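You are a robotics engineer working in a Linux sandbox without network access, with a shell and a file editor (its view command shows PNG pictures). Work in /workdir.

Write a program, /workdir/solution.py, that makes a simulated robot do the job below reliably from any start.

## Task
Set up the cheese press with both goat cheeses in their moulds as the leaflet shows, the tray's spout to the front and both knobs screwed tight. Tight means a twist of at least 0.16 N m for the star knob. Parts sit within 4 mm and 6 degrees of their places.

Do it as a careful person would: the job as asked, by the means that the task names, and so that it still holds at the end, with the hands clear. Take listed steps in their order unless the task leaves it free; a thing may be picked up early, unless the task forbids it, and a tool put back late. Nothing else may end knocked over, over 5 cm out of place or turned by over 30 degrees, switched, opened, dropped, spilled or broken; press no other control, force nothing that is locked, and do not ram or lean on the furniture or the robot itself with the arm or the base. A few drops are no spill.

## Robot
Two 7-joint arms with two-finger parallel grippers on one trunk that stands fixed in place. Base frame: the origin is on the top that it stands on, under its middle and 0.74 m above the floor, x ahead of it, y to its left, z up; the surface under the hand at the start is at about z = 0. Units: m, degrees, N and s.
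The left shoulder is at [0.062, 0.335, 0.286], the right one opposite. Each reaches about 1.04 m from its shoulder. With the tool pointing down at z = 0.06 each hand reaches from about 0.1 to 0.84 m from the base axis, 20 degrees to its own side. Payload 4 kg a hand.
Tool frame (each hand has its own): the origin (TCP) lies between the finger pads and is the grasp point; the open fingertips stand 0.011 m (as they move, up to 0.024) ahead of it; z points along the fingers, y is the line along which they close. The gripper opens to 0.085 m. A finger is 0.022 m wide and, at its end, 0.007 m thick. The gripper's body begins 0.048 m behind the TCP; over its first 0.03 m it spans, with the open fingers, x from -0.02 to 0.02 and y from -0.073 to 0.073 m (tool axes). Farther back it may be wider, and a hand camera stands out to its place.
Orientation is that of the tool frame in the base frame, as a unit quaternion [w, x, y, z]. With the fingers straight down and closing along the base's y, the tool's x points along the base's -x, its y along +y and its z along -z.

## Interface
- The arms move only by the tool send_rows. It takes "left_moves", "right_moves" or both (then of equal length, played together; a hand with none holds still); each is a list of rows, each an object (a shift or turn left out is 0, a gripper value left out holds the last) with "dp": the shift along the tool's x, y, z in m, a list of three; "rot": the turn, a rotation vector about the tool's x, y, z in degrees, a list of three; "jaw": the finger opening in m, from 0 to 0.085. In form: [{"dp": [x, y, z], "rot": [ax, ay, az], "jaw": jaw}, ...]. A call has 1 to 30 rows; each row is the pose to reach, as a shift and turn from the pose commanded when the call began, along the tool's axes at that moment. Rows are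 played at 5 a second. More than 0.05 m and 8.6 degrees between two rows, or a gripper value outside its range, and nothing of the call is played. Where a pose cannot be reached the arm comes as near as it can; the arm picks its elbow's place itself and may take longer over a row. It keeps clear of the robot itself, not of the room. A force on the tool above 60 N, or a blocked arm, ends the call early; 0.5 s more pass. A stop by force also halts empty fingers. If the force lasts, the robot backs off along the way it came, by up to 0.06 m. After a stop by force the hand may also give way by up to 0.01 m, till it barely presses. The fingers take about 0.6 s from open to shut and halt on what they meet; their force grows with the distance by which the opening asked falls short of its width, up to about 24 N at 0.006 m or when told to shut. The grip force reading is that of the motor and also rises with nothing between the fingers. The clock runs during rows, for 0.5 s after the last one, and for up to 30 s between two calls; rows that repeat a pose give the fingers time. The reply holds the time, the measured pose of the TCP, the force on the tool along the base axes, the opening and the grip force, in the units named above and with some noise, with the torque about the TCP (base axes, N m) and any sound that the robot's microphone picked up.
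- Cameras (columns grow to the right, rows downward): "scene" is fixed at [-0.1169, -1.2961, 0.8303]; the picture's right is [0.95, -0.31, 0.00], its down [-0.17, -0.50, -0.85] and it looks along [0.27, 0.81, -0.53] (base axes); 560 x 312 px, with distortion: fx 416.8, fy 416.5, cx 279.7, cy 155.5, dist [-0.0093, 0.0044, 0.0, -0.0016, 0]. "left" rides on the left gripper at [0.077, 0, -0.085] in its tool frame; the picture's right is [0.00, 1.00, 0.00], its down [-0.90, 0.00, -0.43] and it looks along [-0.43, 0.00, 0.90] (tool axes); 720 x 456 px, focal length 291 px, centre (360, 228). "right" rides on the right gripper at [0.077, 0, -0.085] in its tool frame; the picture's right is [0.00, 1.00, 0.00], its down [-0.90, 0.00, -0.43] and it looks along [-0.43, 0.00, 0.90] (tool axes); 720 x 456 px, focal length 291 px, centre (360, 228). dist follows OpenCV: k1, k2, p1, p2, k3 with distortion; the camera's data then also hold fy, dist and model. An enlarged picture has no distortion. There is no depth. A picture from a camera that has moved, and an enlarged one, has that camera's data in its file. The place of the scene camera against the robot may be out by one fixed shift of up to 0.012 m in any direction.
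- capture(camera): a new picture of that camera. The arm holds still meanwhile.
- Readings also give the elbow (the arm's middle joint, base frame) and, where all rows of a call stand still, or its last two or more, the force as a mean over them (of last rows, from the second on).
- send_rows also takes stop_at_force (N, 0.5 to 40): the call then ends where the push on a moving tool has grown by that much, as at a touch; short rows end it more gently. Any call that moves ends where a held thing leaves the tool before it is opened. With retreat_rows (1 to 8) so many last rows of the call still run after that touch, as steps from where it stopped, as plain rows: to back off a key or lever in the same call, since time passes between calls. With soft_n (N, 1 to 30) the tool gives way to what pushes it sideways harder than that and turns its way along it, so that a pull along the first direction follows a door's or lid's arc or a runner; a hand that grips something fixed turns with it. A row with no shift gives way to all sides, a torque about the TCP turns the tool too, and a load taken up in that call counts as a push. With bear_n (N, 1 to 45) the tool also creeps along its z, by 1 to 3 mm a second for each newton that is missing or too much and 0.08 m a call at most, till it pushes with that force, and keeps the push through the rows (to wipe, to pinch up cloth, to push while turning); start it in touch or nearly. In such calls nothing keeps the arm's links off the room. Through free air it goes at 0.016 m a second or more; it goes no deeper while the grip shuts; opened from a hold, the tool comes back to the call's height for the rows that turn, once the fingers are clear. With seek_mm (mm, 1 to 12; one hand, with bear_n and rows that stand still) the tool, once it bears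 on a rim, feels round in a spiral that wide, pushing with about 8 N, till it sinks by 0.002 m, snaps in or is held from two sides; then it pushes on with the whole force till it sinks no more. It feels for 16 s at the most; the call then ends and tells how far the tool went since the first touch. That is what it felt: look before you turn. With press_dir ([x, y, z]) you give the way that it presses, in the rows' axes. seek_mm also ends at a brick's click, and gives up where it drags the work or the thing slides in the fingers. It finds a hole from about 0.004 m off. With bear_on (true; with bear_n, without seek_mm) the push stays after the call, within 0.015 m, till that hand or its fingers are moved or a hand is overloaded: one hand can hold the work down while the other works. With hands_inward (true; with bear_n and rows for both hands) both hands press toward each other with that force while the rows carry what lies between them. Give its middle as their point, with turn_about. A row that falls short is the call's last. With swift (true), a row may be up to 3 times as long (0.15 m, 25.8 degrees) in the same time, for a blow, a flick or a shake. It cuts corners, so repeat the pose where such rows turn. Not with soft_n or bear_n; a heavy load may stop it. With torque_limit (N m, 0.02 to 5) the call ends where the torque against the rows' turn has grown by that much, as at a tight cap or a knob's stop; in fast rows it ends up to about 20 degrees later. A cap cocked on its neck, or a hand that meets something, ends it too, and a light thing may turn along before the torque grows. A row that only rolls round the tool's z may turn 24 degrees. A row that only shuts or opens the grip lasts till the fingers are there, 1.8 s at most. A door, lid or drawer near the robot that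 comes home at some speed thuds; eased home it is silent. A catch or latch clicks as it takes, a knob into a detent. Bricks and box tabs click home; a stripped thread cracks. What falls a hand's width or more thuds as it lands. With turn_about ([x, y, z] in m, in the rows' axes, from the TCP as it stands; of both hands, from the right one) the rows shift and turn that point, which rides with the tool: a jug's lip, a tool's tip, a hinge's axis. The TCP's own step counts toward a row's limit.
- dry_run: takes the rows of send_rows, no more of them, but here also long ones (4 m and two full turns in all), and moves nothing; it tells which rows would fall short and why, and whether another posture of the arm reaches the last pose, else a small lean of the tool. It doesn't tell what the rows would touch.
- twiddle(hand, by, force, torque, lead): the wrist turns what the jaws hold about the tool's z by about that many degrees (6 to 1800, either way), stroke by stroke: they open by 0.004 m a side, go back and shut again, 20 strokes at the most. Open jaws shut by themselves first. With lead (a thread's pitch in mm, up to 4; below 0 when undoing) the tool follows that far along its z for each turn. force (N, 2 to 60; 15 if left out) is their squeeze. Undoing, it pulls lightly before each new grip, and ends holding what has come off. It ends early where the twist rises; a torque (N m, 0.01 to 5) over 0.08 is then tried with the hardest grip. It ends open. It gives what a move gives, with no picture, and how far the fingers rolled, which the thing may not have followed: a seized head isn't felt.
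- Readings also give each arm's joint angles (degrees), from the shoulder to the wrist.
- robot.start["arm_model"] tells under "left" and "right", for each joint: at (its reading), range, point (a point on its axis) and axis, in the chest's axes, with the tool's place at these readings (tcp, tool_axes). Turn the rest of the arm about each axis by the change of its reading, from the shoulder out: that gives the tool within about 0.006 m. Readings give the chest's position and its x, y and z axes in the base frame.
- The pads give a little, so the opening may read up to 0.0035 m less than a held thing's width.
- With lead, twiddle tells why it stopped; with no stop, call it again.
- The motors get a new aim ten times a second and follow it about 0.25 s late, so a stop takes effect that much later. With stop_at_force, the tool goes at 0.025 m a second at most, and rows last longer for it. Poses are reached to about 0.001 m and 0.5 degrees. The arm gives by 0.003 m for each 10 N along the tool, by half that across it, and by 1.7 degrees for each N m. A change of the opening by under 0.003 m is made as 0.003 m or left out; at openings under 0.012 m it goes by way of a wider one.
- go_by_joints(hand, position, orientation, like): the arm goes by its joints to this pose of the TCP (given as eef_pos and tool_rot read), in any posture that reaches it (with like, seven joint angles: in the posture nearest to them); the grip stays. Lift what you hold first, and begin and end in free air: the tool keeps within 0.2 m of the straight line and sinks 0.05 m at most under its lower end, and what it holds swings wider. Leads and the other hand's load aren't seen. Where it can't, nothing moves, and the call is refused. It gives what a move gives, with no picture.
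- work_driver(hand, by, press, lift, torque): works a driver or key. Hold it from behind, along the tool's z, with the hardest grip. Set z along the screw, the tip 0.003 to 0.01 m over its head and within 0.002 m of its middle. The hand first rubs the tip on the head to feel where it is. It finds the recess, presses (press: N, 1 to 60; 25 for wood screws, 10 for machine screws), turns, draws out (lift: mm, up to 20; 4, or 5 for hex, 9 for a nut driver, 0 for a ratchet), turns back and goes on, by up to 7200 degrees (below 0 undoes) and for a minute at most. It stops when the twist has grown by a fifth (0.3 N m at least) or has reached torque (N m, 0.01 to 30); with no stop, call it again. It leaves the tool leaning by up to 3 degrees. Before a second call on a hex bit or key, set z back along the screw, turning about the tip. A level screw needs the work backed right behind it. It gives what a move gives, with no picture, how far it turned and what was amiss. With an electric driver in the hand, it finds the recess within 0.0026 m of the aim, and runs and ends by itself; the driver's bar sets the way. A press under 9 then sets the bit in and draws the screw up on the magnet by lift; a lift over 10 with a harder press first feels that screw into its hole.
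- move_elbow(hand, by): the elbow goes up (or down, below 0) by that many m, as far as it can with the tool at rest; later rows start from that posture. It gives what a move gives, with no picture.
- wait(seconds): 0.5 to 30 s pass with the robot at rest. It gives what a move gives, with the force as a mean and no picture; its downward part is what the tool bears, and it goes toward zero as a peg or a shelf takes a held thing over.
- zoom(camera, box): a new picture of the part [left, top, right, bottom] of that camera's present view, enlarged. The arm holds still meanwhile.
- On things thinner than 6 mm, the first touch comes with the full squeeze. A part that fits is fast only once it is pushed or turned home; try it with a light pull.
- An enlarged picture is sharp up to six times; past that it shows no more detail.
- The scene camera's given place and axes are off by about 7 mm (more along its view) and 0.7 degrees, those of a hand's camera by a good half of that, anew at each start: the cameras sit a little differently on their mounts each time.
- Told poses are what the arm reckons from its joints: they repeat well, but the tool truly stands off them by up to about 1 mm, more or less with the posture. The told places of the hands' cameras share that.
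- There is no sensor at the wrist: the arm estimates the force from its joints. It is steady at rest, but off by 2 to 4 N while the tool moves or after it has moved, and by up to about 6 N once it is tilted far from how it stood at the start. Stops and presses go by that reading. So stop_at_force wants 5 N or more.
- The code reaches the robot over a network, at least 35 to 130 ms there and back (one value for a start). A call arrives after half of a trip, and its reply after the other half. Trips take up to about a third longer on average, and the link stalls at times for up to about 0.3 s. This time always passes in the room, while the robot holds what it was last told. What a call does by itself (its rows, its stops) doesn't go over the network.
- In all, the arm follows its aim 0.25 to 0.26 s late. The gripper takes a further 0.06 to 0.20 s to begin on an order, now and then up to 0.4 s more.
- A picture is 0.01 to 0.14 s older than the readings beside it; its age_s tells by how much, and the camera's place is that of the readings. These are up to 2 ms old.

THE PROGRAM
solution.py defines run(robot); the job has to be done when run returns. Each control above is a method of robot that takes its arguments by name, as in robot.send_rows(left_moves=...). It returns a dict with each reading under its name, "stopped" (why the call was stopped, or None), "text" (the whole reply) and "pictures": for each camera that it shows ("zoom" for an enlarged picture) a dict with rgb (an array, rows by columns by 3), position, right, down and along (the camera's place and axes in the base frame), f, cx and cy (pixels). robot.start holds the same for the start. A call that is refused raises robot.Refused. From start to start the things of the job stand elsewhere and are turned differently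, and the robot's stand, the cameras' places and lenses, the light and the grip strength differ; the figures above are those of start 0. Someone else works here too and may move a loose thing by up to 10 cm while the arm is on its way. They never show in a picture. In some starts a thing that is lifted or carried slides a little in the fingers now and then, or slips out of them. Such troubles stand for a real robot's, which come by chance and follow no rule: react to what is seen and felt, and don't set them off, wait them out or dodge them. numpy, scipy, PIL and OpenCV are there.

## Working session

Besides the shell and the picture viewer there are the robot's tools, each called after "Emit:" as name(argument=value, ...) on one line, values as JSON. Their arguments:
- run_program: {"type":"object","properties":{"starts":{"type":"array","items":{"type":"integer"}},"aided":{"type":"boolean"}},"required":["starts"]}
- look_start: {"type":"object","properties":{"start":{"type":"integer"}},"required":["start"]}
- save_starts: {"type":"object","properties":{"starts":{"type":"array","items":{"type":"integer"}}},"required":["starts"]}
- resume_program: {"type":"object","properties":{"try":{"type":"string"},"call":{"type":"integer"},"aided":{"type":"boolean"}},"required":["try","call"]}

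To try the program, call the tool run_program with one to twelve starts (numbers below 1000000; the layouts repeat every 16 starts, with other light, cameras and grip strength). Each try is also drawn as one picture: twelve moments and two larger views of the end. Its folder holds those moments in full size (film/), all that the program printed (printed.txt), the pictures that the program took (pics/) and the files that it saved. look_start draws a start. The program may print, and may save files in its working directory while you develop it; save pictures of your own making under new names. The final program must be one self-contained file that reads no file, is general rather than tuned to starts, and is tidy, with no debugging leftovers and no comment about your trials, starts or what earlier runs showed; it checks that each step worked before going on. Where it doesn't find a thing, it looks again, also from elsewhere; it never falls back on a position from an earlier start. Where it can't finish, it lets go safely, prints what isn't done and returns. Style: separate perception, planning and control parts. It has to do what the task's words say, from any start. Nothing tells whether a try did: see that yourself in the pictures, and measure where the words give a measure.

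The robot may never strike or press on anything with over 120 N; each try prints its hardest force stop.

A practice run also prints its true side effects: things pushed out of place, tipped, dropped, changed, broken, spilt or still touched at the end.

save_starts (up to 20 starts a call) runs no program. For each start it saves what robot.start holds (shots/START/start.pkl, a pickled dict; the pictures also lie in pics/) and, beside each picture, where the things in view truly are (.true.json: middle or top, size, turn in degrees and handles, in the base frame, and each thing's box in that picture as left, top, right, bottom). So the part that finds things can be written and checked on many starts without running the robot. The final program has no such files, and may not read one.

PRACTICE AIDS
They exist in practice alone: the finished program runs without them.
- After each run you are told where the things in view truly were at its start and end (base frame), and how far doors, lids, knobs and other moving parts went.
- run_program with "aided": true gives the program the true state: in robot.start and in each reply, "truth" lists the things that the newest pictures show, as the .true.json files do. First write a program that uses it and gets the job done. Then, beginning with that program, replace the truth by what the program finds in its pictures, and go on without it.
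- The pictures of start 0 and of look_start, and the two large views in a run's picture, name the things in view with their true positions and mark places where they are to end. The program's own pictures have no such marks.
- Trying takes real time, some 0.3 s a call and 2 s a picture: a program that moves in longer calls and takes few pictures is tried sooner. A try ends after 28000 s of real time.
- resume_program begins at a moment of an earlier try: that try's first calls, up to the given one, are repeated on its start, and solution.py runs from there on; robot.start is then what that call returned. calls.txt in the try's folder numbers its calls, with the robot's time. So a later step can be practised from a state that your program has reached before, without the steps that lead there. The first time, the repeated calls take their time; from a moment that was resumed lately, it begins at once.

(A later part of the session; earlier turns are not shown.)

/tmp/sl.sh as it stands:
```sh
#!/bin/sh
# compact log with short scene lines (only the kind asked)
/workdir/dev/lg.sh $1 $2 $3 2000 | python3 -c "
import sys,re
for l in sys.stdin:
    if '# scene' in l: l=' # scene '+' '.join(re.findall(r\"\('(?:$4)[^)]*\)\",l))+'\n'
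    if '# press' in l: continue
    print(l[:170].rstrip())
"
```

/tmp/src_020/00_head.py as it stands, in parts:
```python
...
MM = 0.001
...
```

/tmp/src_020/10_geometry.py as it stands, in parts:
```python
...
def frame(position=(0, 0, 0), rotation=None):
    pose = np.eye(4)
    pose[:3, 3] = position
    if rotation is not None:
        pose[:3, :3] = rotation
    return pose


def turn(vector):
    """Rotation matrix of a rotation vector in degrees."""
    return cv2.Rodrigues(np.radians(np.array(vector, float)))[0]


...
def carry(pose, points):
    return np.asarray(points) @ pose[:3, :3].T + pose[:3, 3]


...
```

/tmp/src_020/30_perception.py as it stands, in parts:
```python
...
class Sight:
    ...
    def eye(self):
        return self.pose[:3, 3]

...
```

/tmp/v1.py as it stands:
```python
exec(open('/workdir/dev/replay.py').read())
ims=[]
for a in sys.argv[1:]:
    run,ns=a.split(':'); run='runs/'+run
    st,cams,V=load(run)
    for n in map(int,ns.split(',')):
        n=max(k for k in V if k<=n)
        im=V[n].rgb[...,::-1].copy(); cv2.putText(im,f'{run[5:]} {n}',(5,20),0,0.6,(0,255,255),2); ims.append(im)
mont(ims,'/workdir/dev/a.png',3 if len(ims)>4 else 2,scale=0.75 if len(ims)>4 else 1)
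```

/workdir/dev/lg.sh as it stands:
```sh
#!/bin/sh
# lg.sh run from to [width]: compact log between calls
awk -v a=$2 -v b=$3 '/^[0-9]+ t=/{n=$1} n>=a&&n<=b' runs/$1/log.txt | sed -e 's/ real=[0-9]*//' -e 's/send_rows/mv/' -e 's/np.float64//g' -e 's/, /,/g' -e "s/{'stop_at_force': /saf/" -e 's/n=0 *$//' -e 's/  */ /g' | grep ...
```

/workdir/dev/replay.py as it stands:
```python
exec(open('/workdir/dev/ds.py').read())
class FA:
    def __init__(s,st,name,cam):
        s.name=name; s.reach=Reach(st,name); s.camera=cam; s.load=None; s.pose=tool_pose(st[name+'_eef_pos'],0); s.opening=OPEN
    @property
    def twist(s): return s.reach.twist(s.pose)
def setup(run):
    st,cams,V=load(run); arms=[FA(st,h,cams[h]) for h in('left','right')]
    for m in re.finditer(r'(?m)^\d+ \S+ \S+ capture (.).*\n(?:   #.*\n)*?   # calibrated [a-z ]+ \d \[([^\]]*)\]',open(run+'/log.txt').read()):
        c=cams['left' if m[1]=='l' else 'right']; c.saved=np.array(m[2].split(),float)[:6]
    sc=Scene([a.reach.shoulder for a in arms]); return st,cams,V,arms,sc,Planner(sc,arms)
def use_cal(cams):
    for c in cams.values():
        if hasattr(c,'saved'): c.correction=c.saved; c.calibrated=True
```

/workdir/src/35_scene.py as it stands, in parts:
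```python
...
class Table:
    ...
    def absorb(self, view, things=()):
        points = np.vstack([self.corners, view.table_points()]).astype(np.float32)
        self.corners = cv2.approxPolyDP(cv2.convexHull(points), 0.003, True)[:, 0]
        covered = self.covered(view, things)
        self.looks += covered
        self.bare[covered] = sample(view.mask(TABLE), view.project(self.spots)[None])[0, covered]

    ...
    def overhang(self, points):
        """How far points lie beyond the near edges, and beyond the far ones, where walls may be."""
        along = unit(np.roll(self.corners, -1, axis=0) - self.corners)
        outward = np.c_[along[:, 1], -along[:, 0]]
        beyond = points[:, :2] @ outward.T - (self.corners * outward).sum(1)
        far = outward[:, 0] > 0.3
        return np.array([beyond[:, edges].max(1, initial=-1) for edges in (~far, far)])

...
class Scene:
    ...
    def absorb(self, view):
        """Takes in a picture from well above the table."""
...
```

```bash
cd /workdir && /tmp/sl.sh 022_start2 60 100 'moul' | head -60; cat src/50_control.py
```

```text
60 t=134.5 mv r n=11 p=[12.3,156.0,45.9] F=[-0.5,-1.4,1.8] T=-0.15 w=0.0569 g=26.4 j=[40,63,-45,103,-16,30,-69]
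61 t=135.8 mv r n=2 p=[12.3,156.0,45.8] F=[-1.2,-1.5,2.0] T=-0.32 w=0.0799 g=0.0 j=[41,63,-44,103,-15,31,-68]
62 t=138.0 mv r n=8 p=[163.9,114.2,191.9] F=[-1.0,0.5,1.2] T=-0.08 w=0.0799 g=0.0 j=[23,49,-46,91,-14,64,-69]
 # LAID mould [ -0. 160.]
63 t=140.3 move_elbow r n=0 {'by': 0.3} p=[164.4,114.4,191.4] F=[-1.4,-0.1,2.3] T=-0.16 w=0.0799 g=0.1 j=[46,40,-6,92,-40,75,-46] right hand out of reach,approached as fa
65 t=146.9 mv r n=29 p=[-0.0,160.1,200.2] F=[0.3,-0.4,0.0] T=-0.01 w=0.0851 g=0.1 j=[83,32,-22,85,13,65,-10]
66 t=146.9 capture r
 # scene ('moul',292,326,0,0.66) ('moul_',-41,170,-14,0.91)
 # no way left False [215. 106. 192.] -159
68 t=154.4 mv r n=26 p=[320.4,-330.1,419.7] F=[-0.5,0.0,-1.2] T=-0.02 w=0.0851 g=0.1 j=[33,-9,27,93,4,95,-6]
70 t=160.4 mv l n=25 p=[147.5,124.0,190.4] F=[0.2,-1.0,0.4] T=-0.08 w=0.0805 g=0.1 j=[25,31,-22,112,-12,78,-27]
71 t=160.4 capture l
 # scene ('moul',292,326,0,0.66) ('moul_',-41,170,-14,0.91)
72 t=163.7 mv l n=8 p=[-0.2,160.8,95.4] F=[0.2,-0.8,0.5] T=0.21 w=0.0805 g=0.0 j=[35,40,-27,139,-24,39,-24]
73 t=163.7 capture l
 # settle mould 0.61 [-40.8 168.9 28.9] -14.3 [ 0.1 -1. ]
74 t=165.0 mv l n=2 p=[-1.1,158.2,95.4] F=[0.4,0.1,-0.1] T=0.11 w=0.0805 g=0.1 j=[36,39,-27,139,-24,40,-25]
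75 t=169.0 mv l n=17 saf8} p=[-1.6,158.3,37.8] F=[0.0,-0.1,0.3] T=0.28 w=0.0805 g=0.1 j=[37,52,-25,139,-23,28,-21]
76 t=170.0 mv l n=2 p=[-0.6,159.0,36.7] F=[-0.6,-0.7,0.6] T=0.14 w=0.0805 g=0.0 j=[37,52,-25,139,-23,28,-21]
77 t=171.1 mv l n=2 p=[-0.6,159.0,37.8] F=[-0.6,-0.4,0.8] T=0.11 w=0.0805 g=0.0 j=[37,52,-25,139,-23,28,-21]
78 t=172.1 mv l n=2 p=[-1.2,158.7,37.8] F=[-0.3,-0.8,0.7] T=0.17 w=0.0805 g=0.0 j=[38,52,-25,139,-23,28,-21]
79 t=174.0 mv l n=2 p=[-1.1,158.6,37.9] F=[-0.2,-0.9,1.2] T=0.16 w=0.0569 g=26.4 j=[38,52,-25,139,-23,28,-21]
80 t=175.2 mv l n=3 p=[-1.1,158.8,62.6] F=[-0.1,-0.7,-0.7] T=0.05 w=0.0569 g=25.9 j=[37,47,-26,139,-23,33,-23]
81 t=175.2 capture l
 # held mould [0.75,0.75,0.75] 0.99 0.45 [0.43 0.33 0.19] [-0.1 0.09 -0.27]
 # SETBACK the mould is not in the fingers as it should be
82 t=178.3 mv l n=10 p=[148.3,120.3,216.0] F=[-0.8,-1.2,-0.2] T=0.12 w=0.0569 g=26.5 j=[26,28,-21,110,-14,83,-27]
83 t=178.3 dry_run l n=10 left hand would fall short: row 7,8,9,10 (row 7: the arm would meet the robot's body; short by 0.021 m and 12.0 degrees; another posture of the
 # no way left True [ -89. -159. 219.] 139
 # no way left False [ -71. -203. 64.] 147
 # no way left False [-120. -93. 219.] 122
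84 t=178.3 dry_run l n=10 left hand would fall short: row 6,7,8,9,10 (row 6: the arm would meet the robot's body; short by 0.027 m and 7.0 degrees; another posture of the
 # no way left True [ -96. -111. 219.] 130
85 t=178.3 dry_run l n=10 left hand would fall short: row 7,8,9,10 (row 7: the arm would meet the robot's body; short by 0.013 m and 7.0 degrees; another posture of the a
 # no way left True [ -96. -141. 219.] 129
86 t=178.3 dry_run l n=10 left hand would fall short: row 6,7,8,9,10 (row 6: the arm would meet the robot's body; short by 0.043 m and 11.0 degrees; another posture of th
 # no way left True [-156. -141. 219.] 133
 # SETBACK there is no room to put the mould down
 # no way left False [ -71. -203. 64.] 147
 # no way left False [-150. -93. 219.] 124
87 t=178.3 dry_run l n=10 left hand would fall short: row 6,7,8,9,10 (row 6: the arm would meet the robot's body; short by 0.03 m and 8.0 degrees; another posture of the
 # no way left True [-126. -141. 219.] 131
89 t=183.7 mv r n=10 p=[259.1,-497.1,421.1] F=[0.5,0.0,1.0] T=0.09 w=0.0851 g=0.2 j=[17,-13,43,93,9,96,-14]
91 t=190.3 mv l n=29 p=[215.3,-139.4,219.0] F=[-1.3,-0.5,0.7] T=0.27 w=0.0569 g=26.6 j=[26,64,-66,65,12,89,100]
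92 t=191.3 mv l n=2 p=[216.8,-139.7,218.9] F=[-0.8,-0.4,0.4] T=0.13 w=0.0569 g=26.3 j=[26,64,-66,64,12,90,100]
93 t=191.3 capture l
 # held mould [0.77,0.77,0.77] 0.99 1.0 [0.03 0.14 0.76] [-0.04 -0.2 -0.1 ]
94 t=194.2 mv l n=10 p=[38.9,-140.1,66.3] F=[1.2,-1.0,0.9] T=0.14 w=0.0569 g=26.8 j=[35,71,-61,92,16,52,94]
95 t=196.8 mv l n=10 saf5} p=[40.2,-139.8,41.0] F=[-0.3,-0.6,1.1] T=0.07 w=0.0569 g=26.6 j=[36,73,-59,92,17,50,95] stopped in row 10 (left hand): the force on the tool ch
96 t=198.2 mv l n=2 p=[40.2,-139.8,40.9] F=[-0.5,-0.8,0.6] T=0.09 w=0.07 g=0.1 j=[36,73,-59,92,17,50,95]
97 t=200.5 mv l n=8 p=[171.8,-139.3,192.3] F=[0.3,0.4,-0.6] T=0.25 w=0.07 g=0.2 j=[27,64,-66,74,11,80,99]
98 t=203.2 move_elbow l n=0 {'by': 0.3} p=[171.5,-139.5,192.0] F=[-0.6,-0.9,-0.6] T=-0.06 w=0.07 g=0.2 j=[49,47,-11,75,-29,86,131] left hand out of reach,approached as fa
100 t=208.4 mv l n=22 p=[31.1,-139.3,200.0] F=[0.0,0.6,1.8] T=0.16 w=0.0851 g=0.0 j=[111,29,27,92,-14,63,13]


# ----------------------------------------------------------------------------
# Control
# ----------------------------------------------------------------------------

MAX_ROWS = 30
LOST, TIGHT = "left the tool", "torque asked for"   # from the reasons given for a stop


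class Setback(Exception):
    """A step did not go as planned."""


def paced(leg, step, swing):
    """Poses along a leg, a row apart, with a gentle start and end."""
    lengths = [max(norm(b[:3, 3] - a[:3, 3]) / step, norm(turn_between(a, b)) / swing, 1e-6)
               for a, b in zip(leg, leg[1:])]
    marks = np.r_[0, np.cumsum(lengths)]
    count = int(np.ceil(marks[-1] + 1)) if marks[-1] > 0.4 else 1
    speeds = np.ones(count)
    speeds[[0, -1]] = 0.5
    places = np.interp(np.cumsum(speeds) / speeds.sum() * marks[-1], marks, range(len(leg)))
    return [blend(leg[int(place)], leg[min(int(place) + 1, len(leg) - 1)], place % 1)
            for place in places]


class Rig:
    """The link to the robot, with its latest readings."""

    def __init__(self, robot):
        self.robot = robot
        self.readings = dict(robot.start)

    def call(self, control, **arguments):
        try:
            reply = getattr(self.robot, control)(**arguments)
        except self.robot.Refused as refusal:
            raise Setback(f"{control} was refused: {refusal}") from None
        self.readings.update(reply)
        return reply


class Arm:
    """One arm with its gripper and camera. The pose of its load is in the tool frame."""

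    def __init__(self, rig, name):
        self.rig = rig
        self.name = name
        self.reach = Reach(rig.readings, name)
        self.camera = Camera(rig.readings["pictures"][name])
        self.load = None

    def reading(self, name):
        return self.rig.readings[f"{self.name}_{name}"]

    @property
    def pose(self):
        w, x, y, z = self.reading("tool_rot")
        return frame(self.reading("eef_pos"), Rotation.from_quat((x, y, z, w)).as_matrix())

    @property
    def opening(self):
        return min(max(self.reading("gripper_width"), 0.0), OPEN)

    @property
    def joints(self):
        return self.reading("joint angles")

    @property
    def twist(self):
        return self.reach.twist(self.pose, self.reach.roll_sense * self.joints[6])

    @property
    def overhead(self):
        return overhead(self.reach, self.pose, bulk(OPEN, self.load))

    def view(self, picture):
        return View(self.camera, picture, self.reading("eef_pos"), self.opening)

    def look(self):
        return self.view(self.rig.call("capture", camera=self.name)["pictures"][self.name])

    def rows(self, poses, jaw=None):
        here, rows, last = self.pose, [], np.zeros(3)
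        for pose in poses:
            short = turn_between(here, pose)
            last = min(short, short - 360 * unit(short), key=lambda way: norm(way - last))
            rows.append({"dp": carry(inv(here), pose[:3, 3]).tolist(), "rot": last.tolist()})
        if jaw is not None:
            rows = [dict(row, jaw=float(jaw)) for row in rows]
        return {f"{self.name}_moves": rows}

    def can_follow(self, legs):
        poses = [pose for leg in legs for pose in leg[3:-1:3] + leg[-1:]]
        try:
            reply = self.rig.call("dry_run", **self.rows(poses))
        except Setback:
            return False
        return "fall short" not in reply["text"]

    def play(self, poses, jaw=None, **options):
        return self.rig.call("send_rows", **self.rows(poses, jaw), **options)

    def follow(self, legs, jaw=None):
        """Moves along the legs of a route, and checks that it got there."""
        step, swing = (0.03, 7.0) if self.load else (0.04, 7.5)
        batches = [[]]
        for leg in legs:
            poses = paced(leg, step, swing)
            for part in np.array_split(poses, -(-len(poses) // (MAX_ROWS - 1))):
                if len(batches[-1]) + len(part) >= MAX_ROWS:
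                    batches.append([])
                batches[-1].extend(part)
        batches[-1].append(batches[-1][-1])
        for poses in batches:
            start = self.pose
            reply = self.play(poses, jaw)
            if reply["stopped"]:
                if LOST not in reply["stopped"]:
                    self.back_off([start, *poses])
                raise Setback(f"the {self.name} arm was stopped: {reply['stopped']}")
            if (norm(self.pose[:3, 3] - poses[-1][:3, 3]) > 0.008
                    or norm(turn_between(self.pose, poses[-1])) > 4):
                raise Setback(f"the {self.name} arm fell short of a pose")

    def back_off(self, poses):
        """Goes a little way back along the poses on which it was stopped."""
        reached = np.argmin([norm(pose - self.pose) for pose in poses])
        self.play(paced([self.pose, *poses[max(reached - 2, 0):max(reached, 1)][::-1]], 0.02, 5))

    def move(self, goal, jaw=None):
        self.follow([[self.pose, goal]], jaw)

    def rise_to(self, z):
        goal = self.reach.lowered(withdrawn(self.pose, z))
        if goal[2, 3] > self.pose[2, 3] + 0.002:
            self.move(goal)

    def roll_to(self, twist):
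        """Turns the hand about its own axis."""
        angle = self.twist - twist
        angles = [*np.linspace(0, angle, int(abs(angle) / 20) + 2)[1:], angle]
        rows = [{"rot": [0.0, 0.0, float(angle)]} for angle in angles]
        if abs(angle) > 5 and self.rig.call("send_rows", **{f"{self.name}_moves": rows})["stopped"]:
            raise Setback(f"the {self.name} hand was stopped as it turned")

    def raise_elbow(self):
        """Brings an elbow that has swung sideways back up, where the planning takes it to be."""
        if 45 < abs(self.joints[2]) < 100:
            self.rig.call("move_elbow", hand=self.name, by=0.3)
        if abs(self.joints[2]) > 40 and not self.load:
            with suppress(Setback):
                self.rise_to(0.3)
                self.roll_to(np.clip(self.twist, -140, 140))
            _, shoulder, _, elbow, _, wrist, _ = self.joints
            like = [self.reach.swing_sense * self.reach.azimuth(self.pose), shoulder, 0, elbow, 0,
                    wrist, self.reach.roll_sense * self.reach.twist(self.pose)]
            with suppress(Setback):
                self.rig.call("go_by_joints", hand=self.name, position=self.reading("eef_pos"),
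                              orientation=self.reading("tool_rot"), like=list(map(float, like)))

    def align(self, goal):
        """Moves to a pose close by, and works off what error is left."""
        for _ in range(3):
            self.move(goal)
            if gap(self.pose, goal) < 0.4 * MM:
                break

    def feel_towards(self, goal, force):
        """Moves slowly and straight to a pose, or till it touches. True if it touched."""
        poses = paced([self.pose, goal], max(0.004, norm(goal[:3, 3] - self.pose[:3, 3]) / 27), 2)
        stopped = self.play(poses + [goal], stop_at_force=force)["stopped"]
        if stopped and LOST in stopped:
            raise Setback(f"the {self.name} arm was stopped: {stopped}")
        return bool(stopped)

    def set_jaw(self, opening):
        self.rig.call("send_rows", **{f"{self.name}_moves": [{"jaw": float(opening)}] * 2})

    def grips(self, kind):
        """Whether the fingers bear on something as wide as this part."""
        grip = kind.grip
        return (abs(self.opening / MM - grip.width) < 3.6 and self.reading("grasp_force") > 1
                and self.opening / MM > grip.squeeze + 0.6)

    def screw(self, angle, torque):
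        """Turns a knob down and lets go of it. Gives the angle, and whether it reached the torque."""
        reply = self.rig.call("twiddle", hand=self.name, by=float(angle), torque=torque, lead=PITCH)
        if reply["stopped"] and TIGHT not in reply["stopped"]:
            raise Setback(f"a knob could not be turned: {reply['stopped']}")
        return reply["fingers rolled"], bool(reply["stopped"])
```

```bash
cd /workdir && grep -n "^140 " runs/022_start6/log.txt | cut -c1-900; ls runs/022_start6/film | head -20; cat > /tmp/v3.py <<'E'
exec(open('/workdir/dev/replay.py').read())
def fk(st,h,j):
    m=st['arm_model'][h]; chest=frame(st['chest position'],np.transpose(st['chest axes']))
    T=np.eye(4); pts=[]
    for i in range(7):
        p=np.array(m['point'][i]); pts.append(carry(chest@T,p))
        T=T@frame(p)@frame(rotation=turn(np.array(m['axis'][i])*(j[i]-m['at'][i])))@frame(-p)
    return np.array(pts)
for run in sorted(glob.glob('runs/020_*'))+['runs/022_start6']:
    st,cams,V,arms,sc,P=setup(run)
    for k in sorted(V)[:14]: sc.table.absorb(V[k])
    rows=[]
    for m in re.finditer(r'(?m)^(\d+) \S+ \S+ \S+ (.) .*j=\[([^\]]*)\]',open(run+'/log.txt').read()):
        h='left' if m[2]=='l' else 'right'; j=np.array(m[3].split(','),float); e=fk(st,h,j)[3]
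        rows.append((int(m[1]),j[2],sc.table.overhang(e[None])[1,0],norm(e[:2]-((10-e[2]*200)*MM,0)),*e))
    r=np.array(rows); i=r[:,2].argmax(); k=r[:,3].argmin()
    print(run,'max|j3|',abs(r[:,1]).max(),'n>45',(abs(r[:,1])>45).sum(),'wall',r[i].round(2),'mast',r[k,[0,3]].round(2))
print(sc.table.corners)
E
python3 /tmp/v3.py
```

```text
205:140 t=278.0 real=714 send_rows r n=26  p=[313.8, -147.7, 214.8] F=[-0.3, -1.5, -1.3] T=-0.42 w=0.0487 g=2.8 j=[-45, 51, -58, 114, -17, 62, 122] the right upper arm leant on something, up to 126 N hardest press of base, trunk or arm so far: 113 N stops so far: 1 stopped in row 24 (right hand): the arm was blocked (upper arm on something outside); the commanded pose is now the measured one
00_0s.png
01_28s.png
02_49s.png
03_72s.png
04_102s.png
05_122s.png
06_162s.png
07_193s.png
08_245s.png
09_306s.png
10_362s.png
11_438s.png
runs/020_start1 max|j3| 139.0 n>45 56 wall [165.    16.    -0.22   0.5    0.02  -0.47   0.68] mast [373.     0.13]
runs/020_start11 max|j3| 137.0 n>45 42 wall [331.   -68.    -0.26   0.49   0.38  -0.14   0.49] mast [275.     0.08]
runs/020_start12 max|j3| 55.0 n>45 2 wall [ 50.   -33.    -0.47   0.49   0.36  -0.18   0.54] mast [225.     0.27]
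runs/020_start14 max|j3| 156.0 n>45 53 wall [ 355.   -102.     -0.37    0.68    0.42   -0.46    0.47] mast [127.     0.17]
runs/020_start15 max|j3| 103.0 n>45 48 wall [ 39.   -48.    -0.39   0.49   0.34   0.21   0.57] mast [72.    0.28]
runs/020_start2 max|j3| 140.0 n>45 48 wall [319.   -92.    -0.35   0.62   0.42  -0.35   0.5 ] mast [251.     0.08]
runs/020_start3 max|j3| 103.0 n>45 27 wall [143.    14.    -0.37   0.38   0.01   0.35   0.7 ] mast [388.     0.21]
runs/020_start4 max|j3| 101.0 n>45 24 wall [324.   -42.    -0.42   0.44   0.36   0.08   0.45] mast [31.    0.23]
runs/020_start5 max|j3| 131.0 n>45 54 wall [108.   -30.    -0.23   0.57   0.31   0.38   0.62] mast [134.     0.14]
runs/020_start6 max|j3| 144.0 n>45 53 wall [360.   -72.    -0.2    0.53   0.37  -0.24   0.55] mast [343.     0.11]
runs/020_start8 max|j3| 151.0 n>45 37 wall [390.   -86.    -0.11   0.6    0.43  -0.3    0.48] mast [276.     0.08]
runs/020_start9 max|j3| 102.0 n>45 34 wall [ 23.   -19.    -0.38   0.5    0.36   0.19   0.54] mast [227.     0.31]
runs/022_start6 max|j3| 138.0 n>45 26 wall [140.   -58.    -0.03   0.68   0.28  -0.56   0.55] mast [54.    0.16]
[[ 1.09  0.3 ]
 [ 1.05  0.36]
 [ 0.79  0.64]
 [ 0.53  0.87]
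 [ 0.52  0.87]
 [ 0.06  0.42]
 [-0.17  0.16]
 [-0.28 -0.07]
 [-0.29 -0.14]
 [ 0.04 -0.44]
 [ 0.15 -0.51]
 [ 0.29 -0.59]
 [ 0.44 -0.46]
 [ 0.75 -0.15]]
```

View /workdir/runs/022_start6/film.png

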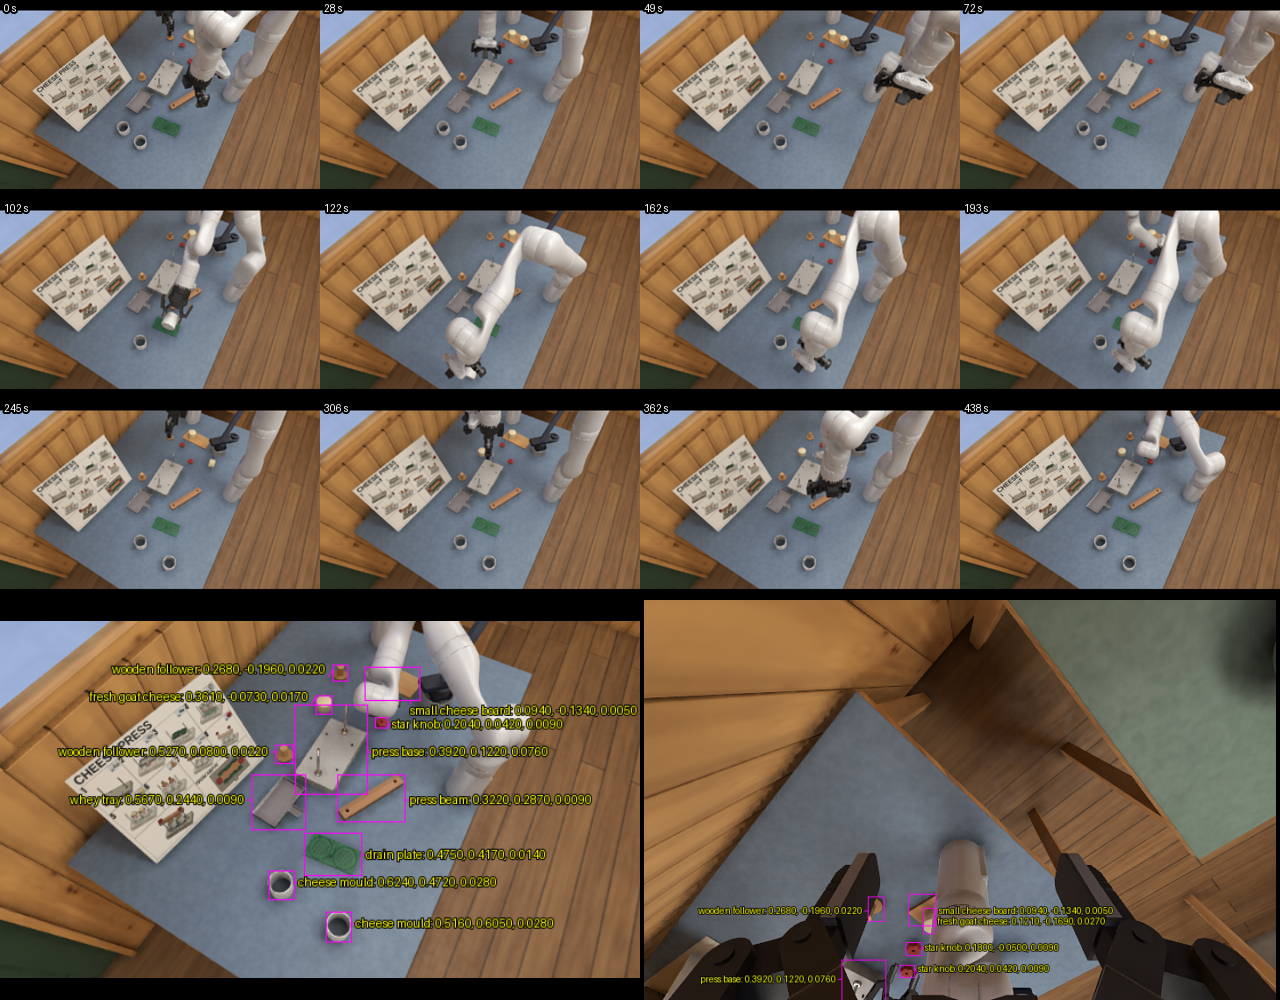

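```bash
cd /workdir && dev/lg.sh 020_start8 366 412 400 | grep -v '#' | sed -e 's/F=.*j=/j=/' | cut -c1-130; cat src/00_head.py
```

```text
366 t=649.6 mv r n=3 p=[255.6,-55.5,52.2] j=[48,31,-9,126,11,24,30]
367 t=649.6 capture r 
369 t=656.7 mv r n=29 p=[446.0,17.6,205.3] j=[53,34,18,80,-11,68,-77]
370 t=657.7 mv r n=2 p=[446.2,17.4,205.7] j=[53,34,19,80,-11,68,-78]
371 t=657.7 capture r 
372 t=659.2 mv r n=2 p=[447.1,17.8,205.3] j=[53,34,19,80,-11,68,-78]
373 t=660.5 mv r n=3 p=[446.4,17.2,185.6] j=[53,35,18,82,-12,65,-78]
374 t=660.5 capture r 
375 t=662.0 mv r n=2 p=[446.3,17.2,182.7] j=[53,35,18,83,-12,64,-78]
376 t=663.7 mv r n=6 saf6} p=[446.2,17.5,172.5] j=[52,36,18,84,-12,63,-77] stopped in row 5 (right hand): the force on the tool ch
377 t=669.3 twiddle r n=0 {'by': 32.822108788979534,'torque': 0.25,'lead': 1.25} p=[446.6,17.8,172.4] j=[56,36,24,84,-16,63,-107] 
378 t=673.6 mv r n=14 p=[446.7,17.6,172.4] j=[8,55,-71,82,52,79,82]
379 t=684.3 twiddle r n=0 {'by': 240.31383878370764,'torque': 0.25,'lead': 1.25} p=[446.8,16.7,171.7] j=[48,35,10,84,-6,62,-115] f
380 t=688.7 mv r n=13 p=[446.7,17.1,171.3] j=[7,58,-77,82,56,83,79]
381 t=699.4 twiddle r n=0 {'by': 240.0163842172592,'torque': 0.25,'lead': 1.25} p=[446.5,16.2,170.9] j=[46,35,8,84,-5,62,-116] fin
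382 t=703.7 mv r n=13 p=[446.1,16.1,170.5] j=[8,55,-72,82,53,80,81]
383 t=714.0 twiddle r n=0 {'by': 239.73962468960016,'torque': 0.25,'lead': 1.25} p=[446.8,16.5,170.6] j=[47,35,9,84,-6,62,-115] fi
384 t=718.4 mv r n=14 p=[446.6,16.7,170.4] j=[7,62,-82,82,61,86,76]
385 t=729.0 twiddle r n=0 {'by': 239.99692147959513,'torque': 0.25,'lead': 1.25} p=[446.3,17.2,169.7] j=[45,35,6,84,-4,61,-117] fi
386 t=733.5 mv r n=13 p=[445.8,16.7,169.7] j=[7,59,-78,82,58,84,78]
387 t=744.1 twiddle r n=0 {'by': 239.93780983563963,'torque': 0.25,'lead': 1.25} p=[446.8,16.1,168.8] j=[46,35,7,84,-4,61,-116] fi
388 t=748.6 mv r n=13 p=[446.1,15.9,168.5] j=[7,58,-76,82,56,82,79]
389 t=759.2 twiddle r n=0 {'by': 240.06118752340743,'torque': 0.25,'lead': 1.25} p=[446.8,16.7,167.8] j=[47,35,8,84,-6,61,-116] fi
390 t=763.6 mv r n=14 p=[447.2,16.9,168.1] j=[6,64,-86,82,64,89,74]
391 t=774.2 twiddle r n=0 {'by': 239.91127634981115,'torque': 0.25,'lead': 1.25} p=[446.3,16.8,167.4] j=[44,35,4,84,-3,61,-117] fi
392 t=778.6 mv r n=13 p=[446.4,16.9,167.1] j=[7,62,-82,82,62,87,76]
393 t=788.2 twiddle r n=0 {'by': 207.0,'torque': 0.25,'lead': 1.25} p=[446.7,16.6,166.6] j=[39,36,-5,84,3,61,-89] fingers rolled: 
394 t=789.4 mv r n=2 p=[447.0,16.6,166.6] j=[39,36,-5,84,3,61,-89]
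395 t=790.7 mv r n=3 p=[446.0,17.0,206.3] j=[39,33,-5,80,3,67,-89]
396 t=790.7 capture r 
398 t=793.2 mv r n=4 p=[447.3,16.0,207.1] j=[39,33,-5,80,3,67,-89]
399 t=793.2 capture r 
400 t=795.2 mv r n=3 p=[446.9,16.5,186.6] j=[39,34,-5,82,3,64,-89]
401 t=797.2 mv r n=7 saf8} p=[446.3,16.8,167.4] j=[39,36,-4,84,3,61,-90]
402 t=798.2 mv r n=2 p=[447.2,16.9,166.9] j=[39,36,-4,83,3,62,-89]
403 t=799.3 mv r n=2 p=[447.2,16.9,167.1] j=[39,36,-4,83,3,62,-89]
404 t=800.4 mv r n=2 p=[445.8,16.8,167.3] j=[39,36,-4,84,3,61,-89]
405 t=804.4 mv r n=12 p=[446.6,16.7,166.9] j=[9,54,-69,82,50,78,82]
406 t=823.1 twiddle r n=0 {'by': 240.0,'torque': 0.25,'lead': 1.25} p=[446.5,17.1,166.3] j=[31,37,-19,83,13,62,-70] fingers rolled
407 t=824.4 mv r n=3 p=[446.5,16.8,206.6] j=[30,35,-20,79,12,68,-69]
409 t=827.2 mv r n=9 p=[324.8,136.0,208.7] j=[51,37,-16,75,10,70,-97]
410 t=827.2 capture r 
411 t=829.0 mv r n=3 p=[325.2,134.6,188.1] j=[51,37,-16,78,11,66,-97]
412 t=831.2 mv r n=8 saf8} p=[325.8,135.2,167.8] j=[51,39,-16,79,11,64,-98]
"""Sets up the cheese press: tray, drain plate, moulds, cheeses, followers, beam and knobs.

Perception fits edge models of the parts to the hand cameras' pictures, planning picks hands,
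grips and routes, and control moves the arms. The job at the end ties the three together.
"""
from contextlib import suppress
from dataclasses import dataclass
from functools import cached_property
from itertools import pairwise, product, takewhile

import cv2
import numpy as np
from numpy.linalg import inv, norm
from scipy.optimize import least_squares
from scipy.spatial.transform import Rotation

MM = 0.001
CORNERS = [(-1, -1), (1, -1), (1, 1), (-1, 1)]
```

```bash
cd /workdir && for r in "020_start3 268 275" "020_start11 289 296" "020_start11 46 54"; do /tmp/sl.sh $r 'knob|tray' | sed -e 's/F=.*j=/j=/' | cut -c1-150; echo; done; python3 /tmp/v1.py 020_start3:272,274 020_start11:293,295,53 022_start9:176
```

```text
269 t=423.1 mv l n=24 p=[316.5,375.2,419.3] j=[-3,-7,6,93,1,95,-1]
271 t=427.9 mv r n=19 p=[464.8,-429.7,188.4] j=[-7,22,10,103,-4,56,-2]
272 t=427.9 capture r
 # scene ('knob',452,-297,1,0.87) ('knob',464,-430,56,0.79)
273 t=431.5 mv r n=7 p=[464.5,-429.8,52.4] j=[-9,36,7,112,-8,33,2]
274 t=431.5 capture r
 # SETBACK the knob is no longer there
275 t=432.9 mv r n=2 p=[464.6,-429.7,52.6] j=[-9,36,7,112,-8,33,2]

289 t=420.9 capture r
 # measure beam 0.8 0.77 1.0 [ 0.2 -0.1 -0.4] [-0.1 0. -0.3]
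290 t=424.3 mv r n=5 p=[484.0,141.8,299.9] j=[-123,-54,-127,29,-42,106,-53]
292 t=427.6 mv r n=12 p=[359.6,54.3,189.1] j=[-101,-38,-130,87,-30,69,-9]
293 t=427.6 capture r
 # scene ('knob',250,-89,43,0.87) ('knob',360,54,-1,0.91)
294 t=431.6 mv r n=7 p=[359.9,53.8,52.7] j=[-105,-49,-137,96,-41,52,-1]
295 t=431.6 capture r
 # SETBACK the knob is no longer there
296 t=432.9 mv r n=2 p=[360.2,54.7,52.7] j=[-105,-49,-137,96,-41,52,-1]

46 t=87.1 mv l n=3 p=[663.0,294.2,42.5] j=[-6,58,-22,67,23,60,30]
47 t=87.1 capture l
 # held tray [0.62,0.74,0.74] 0.78 0.83 [-0.69 0.02 2.95] [ 0.05 -3.6 -0.08]
49 t=92.4 mv l n=22 p=[422.1,49.0,203.5] j=[22,28,-22,91,11,64,-28]
50 t=92.4 capture l
 # held tray [0.72,0.71,0.71] 0.78 1.0 [ 0.24 -0.05 -0.18] [-0.35 0.16 -0.11]
51 t=94.5 mv l n=6 p=[458.7,151.7,203.7] j=[8,26,-23,96,11,62,-15]
52 t=96.4 mv l n=7 p=[459.5,150.8,66.5] j=[12,38,-18,104,16,41,-20]
53 t=96.4 capture l
 # held tray [0.52,0.75,0.76] 0.78 1.0 [-0.93 -0.02 3.03] [ 0.46 -4.38 0.07]
 # SETBACK the tray has shifted too far in the fingers
54 t=98.6 mv l n=7 p=[459.9,150.7,211.6] j=[9,26,-22,94,10,64,-15]
```

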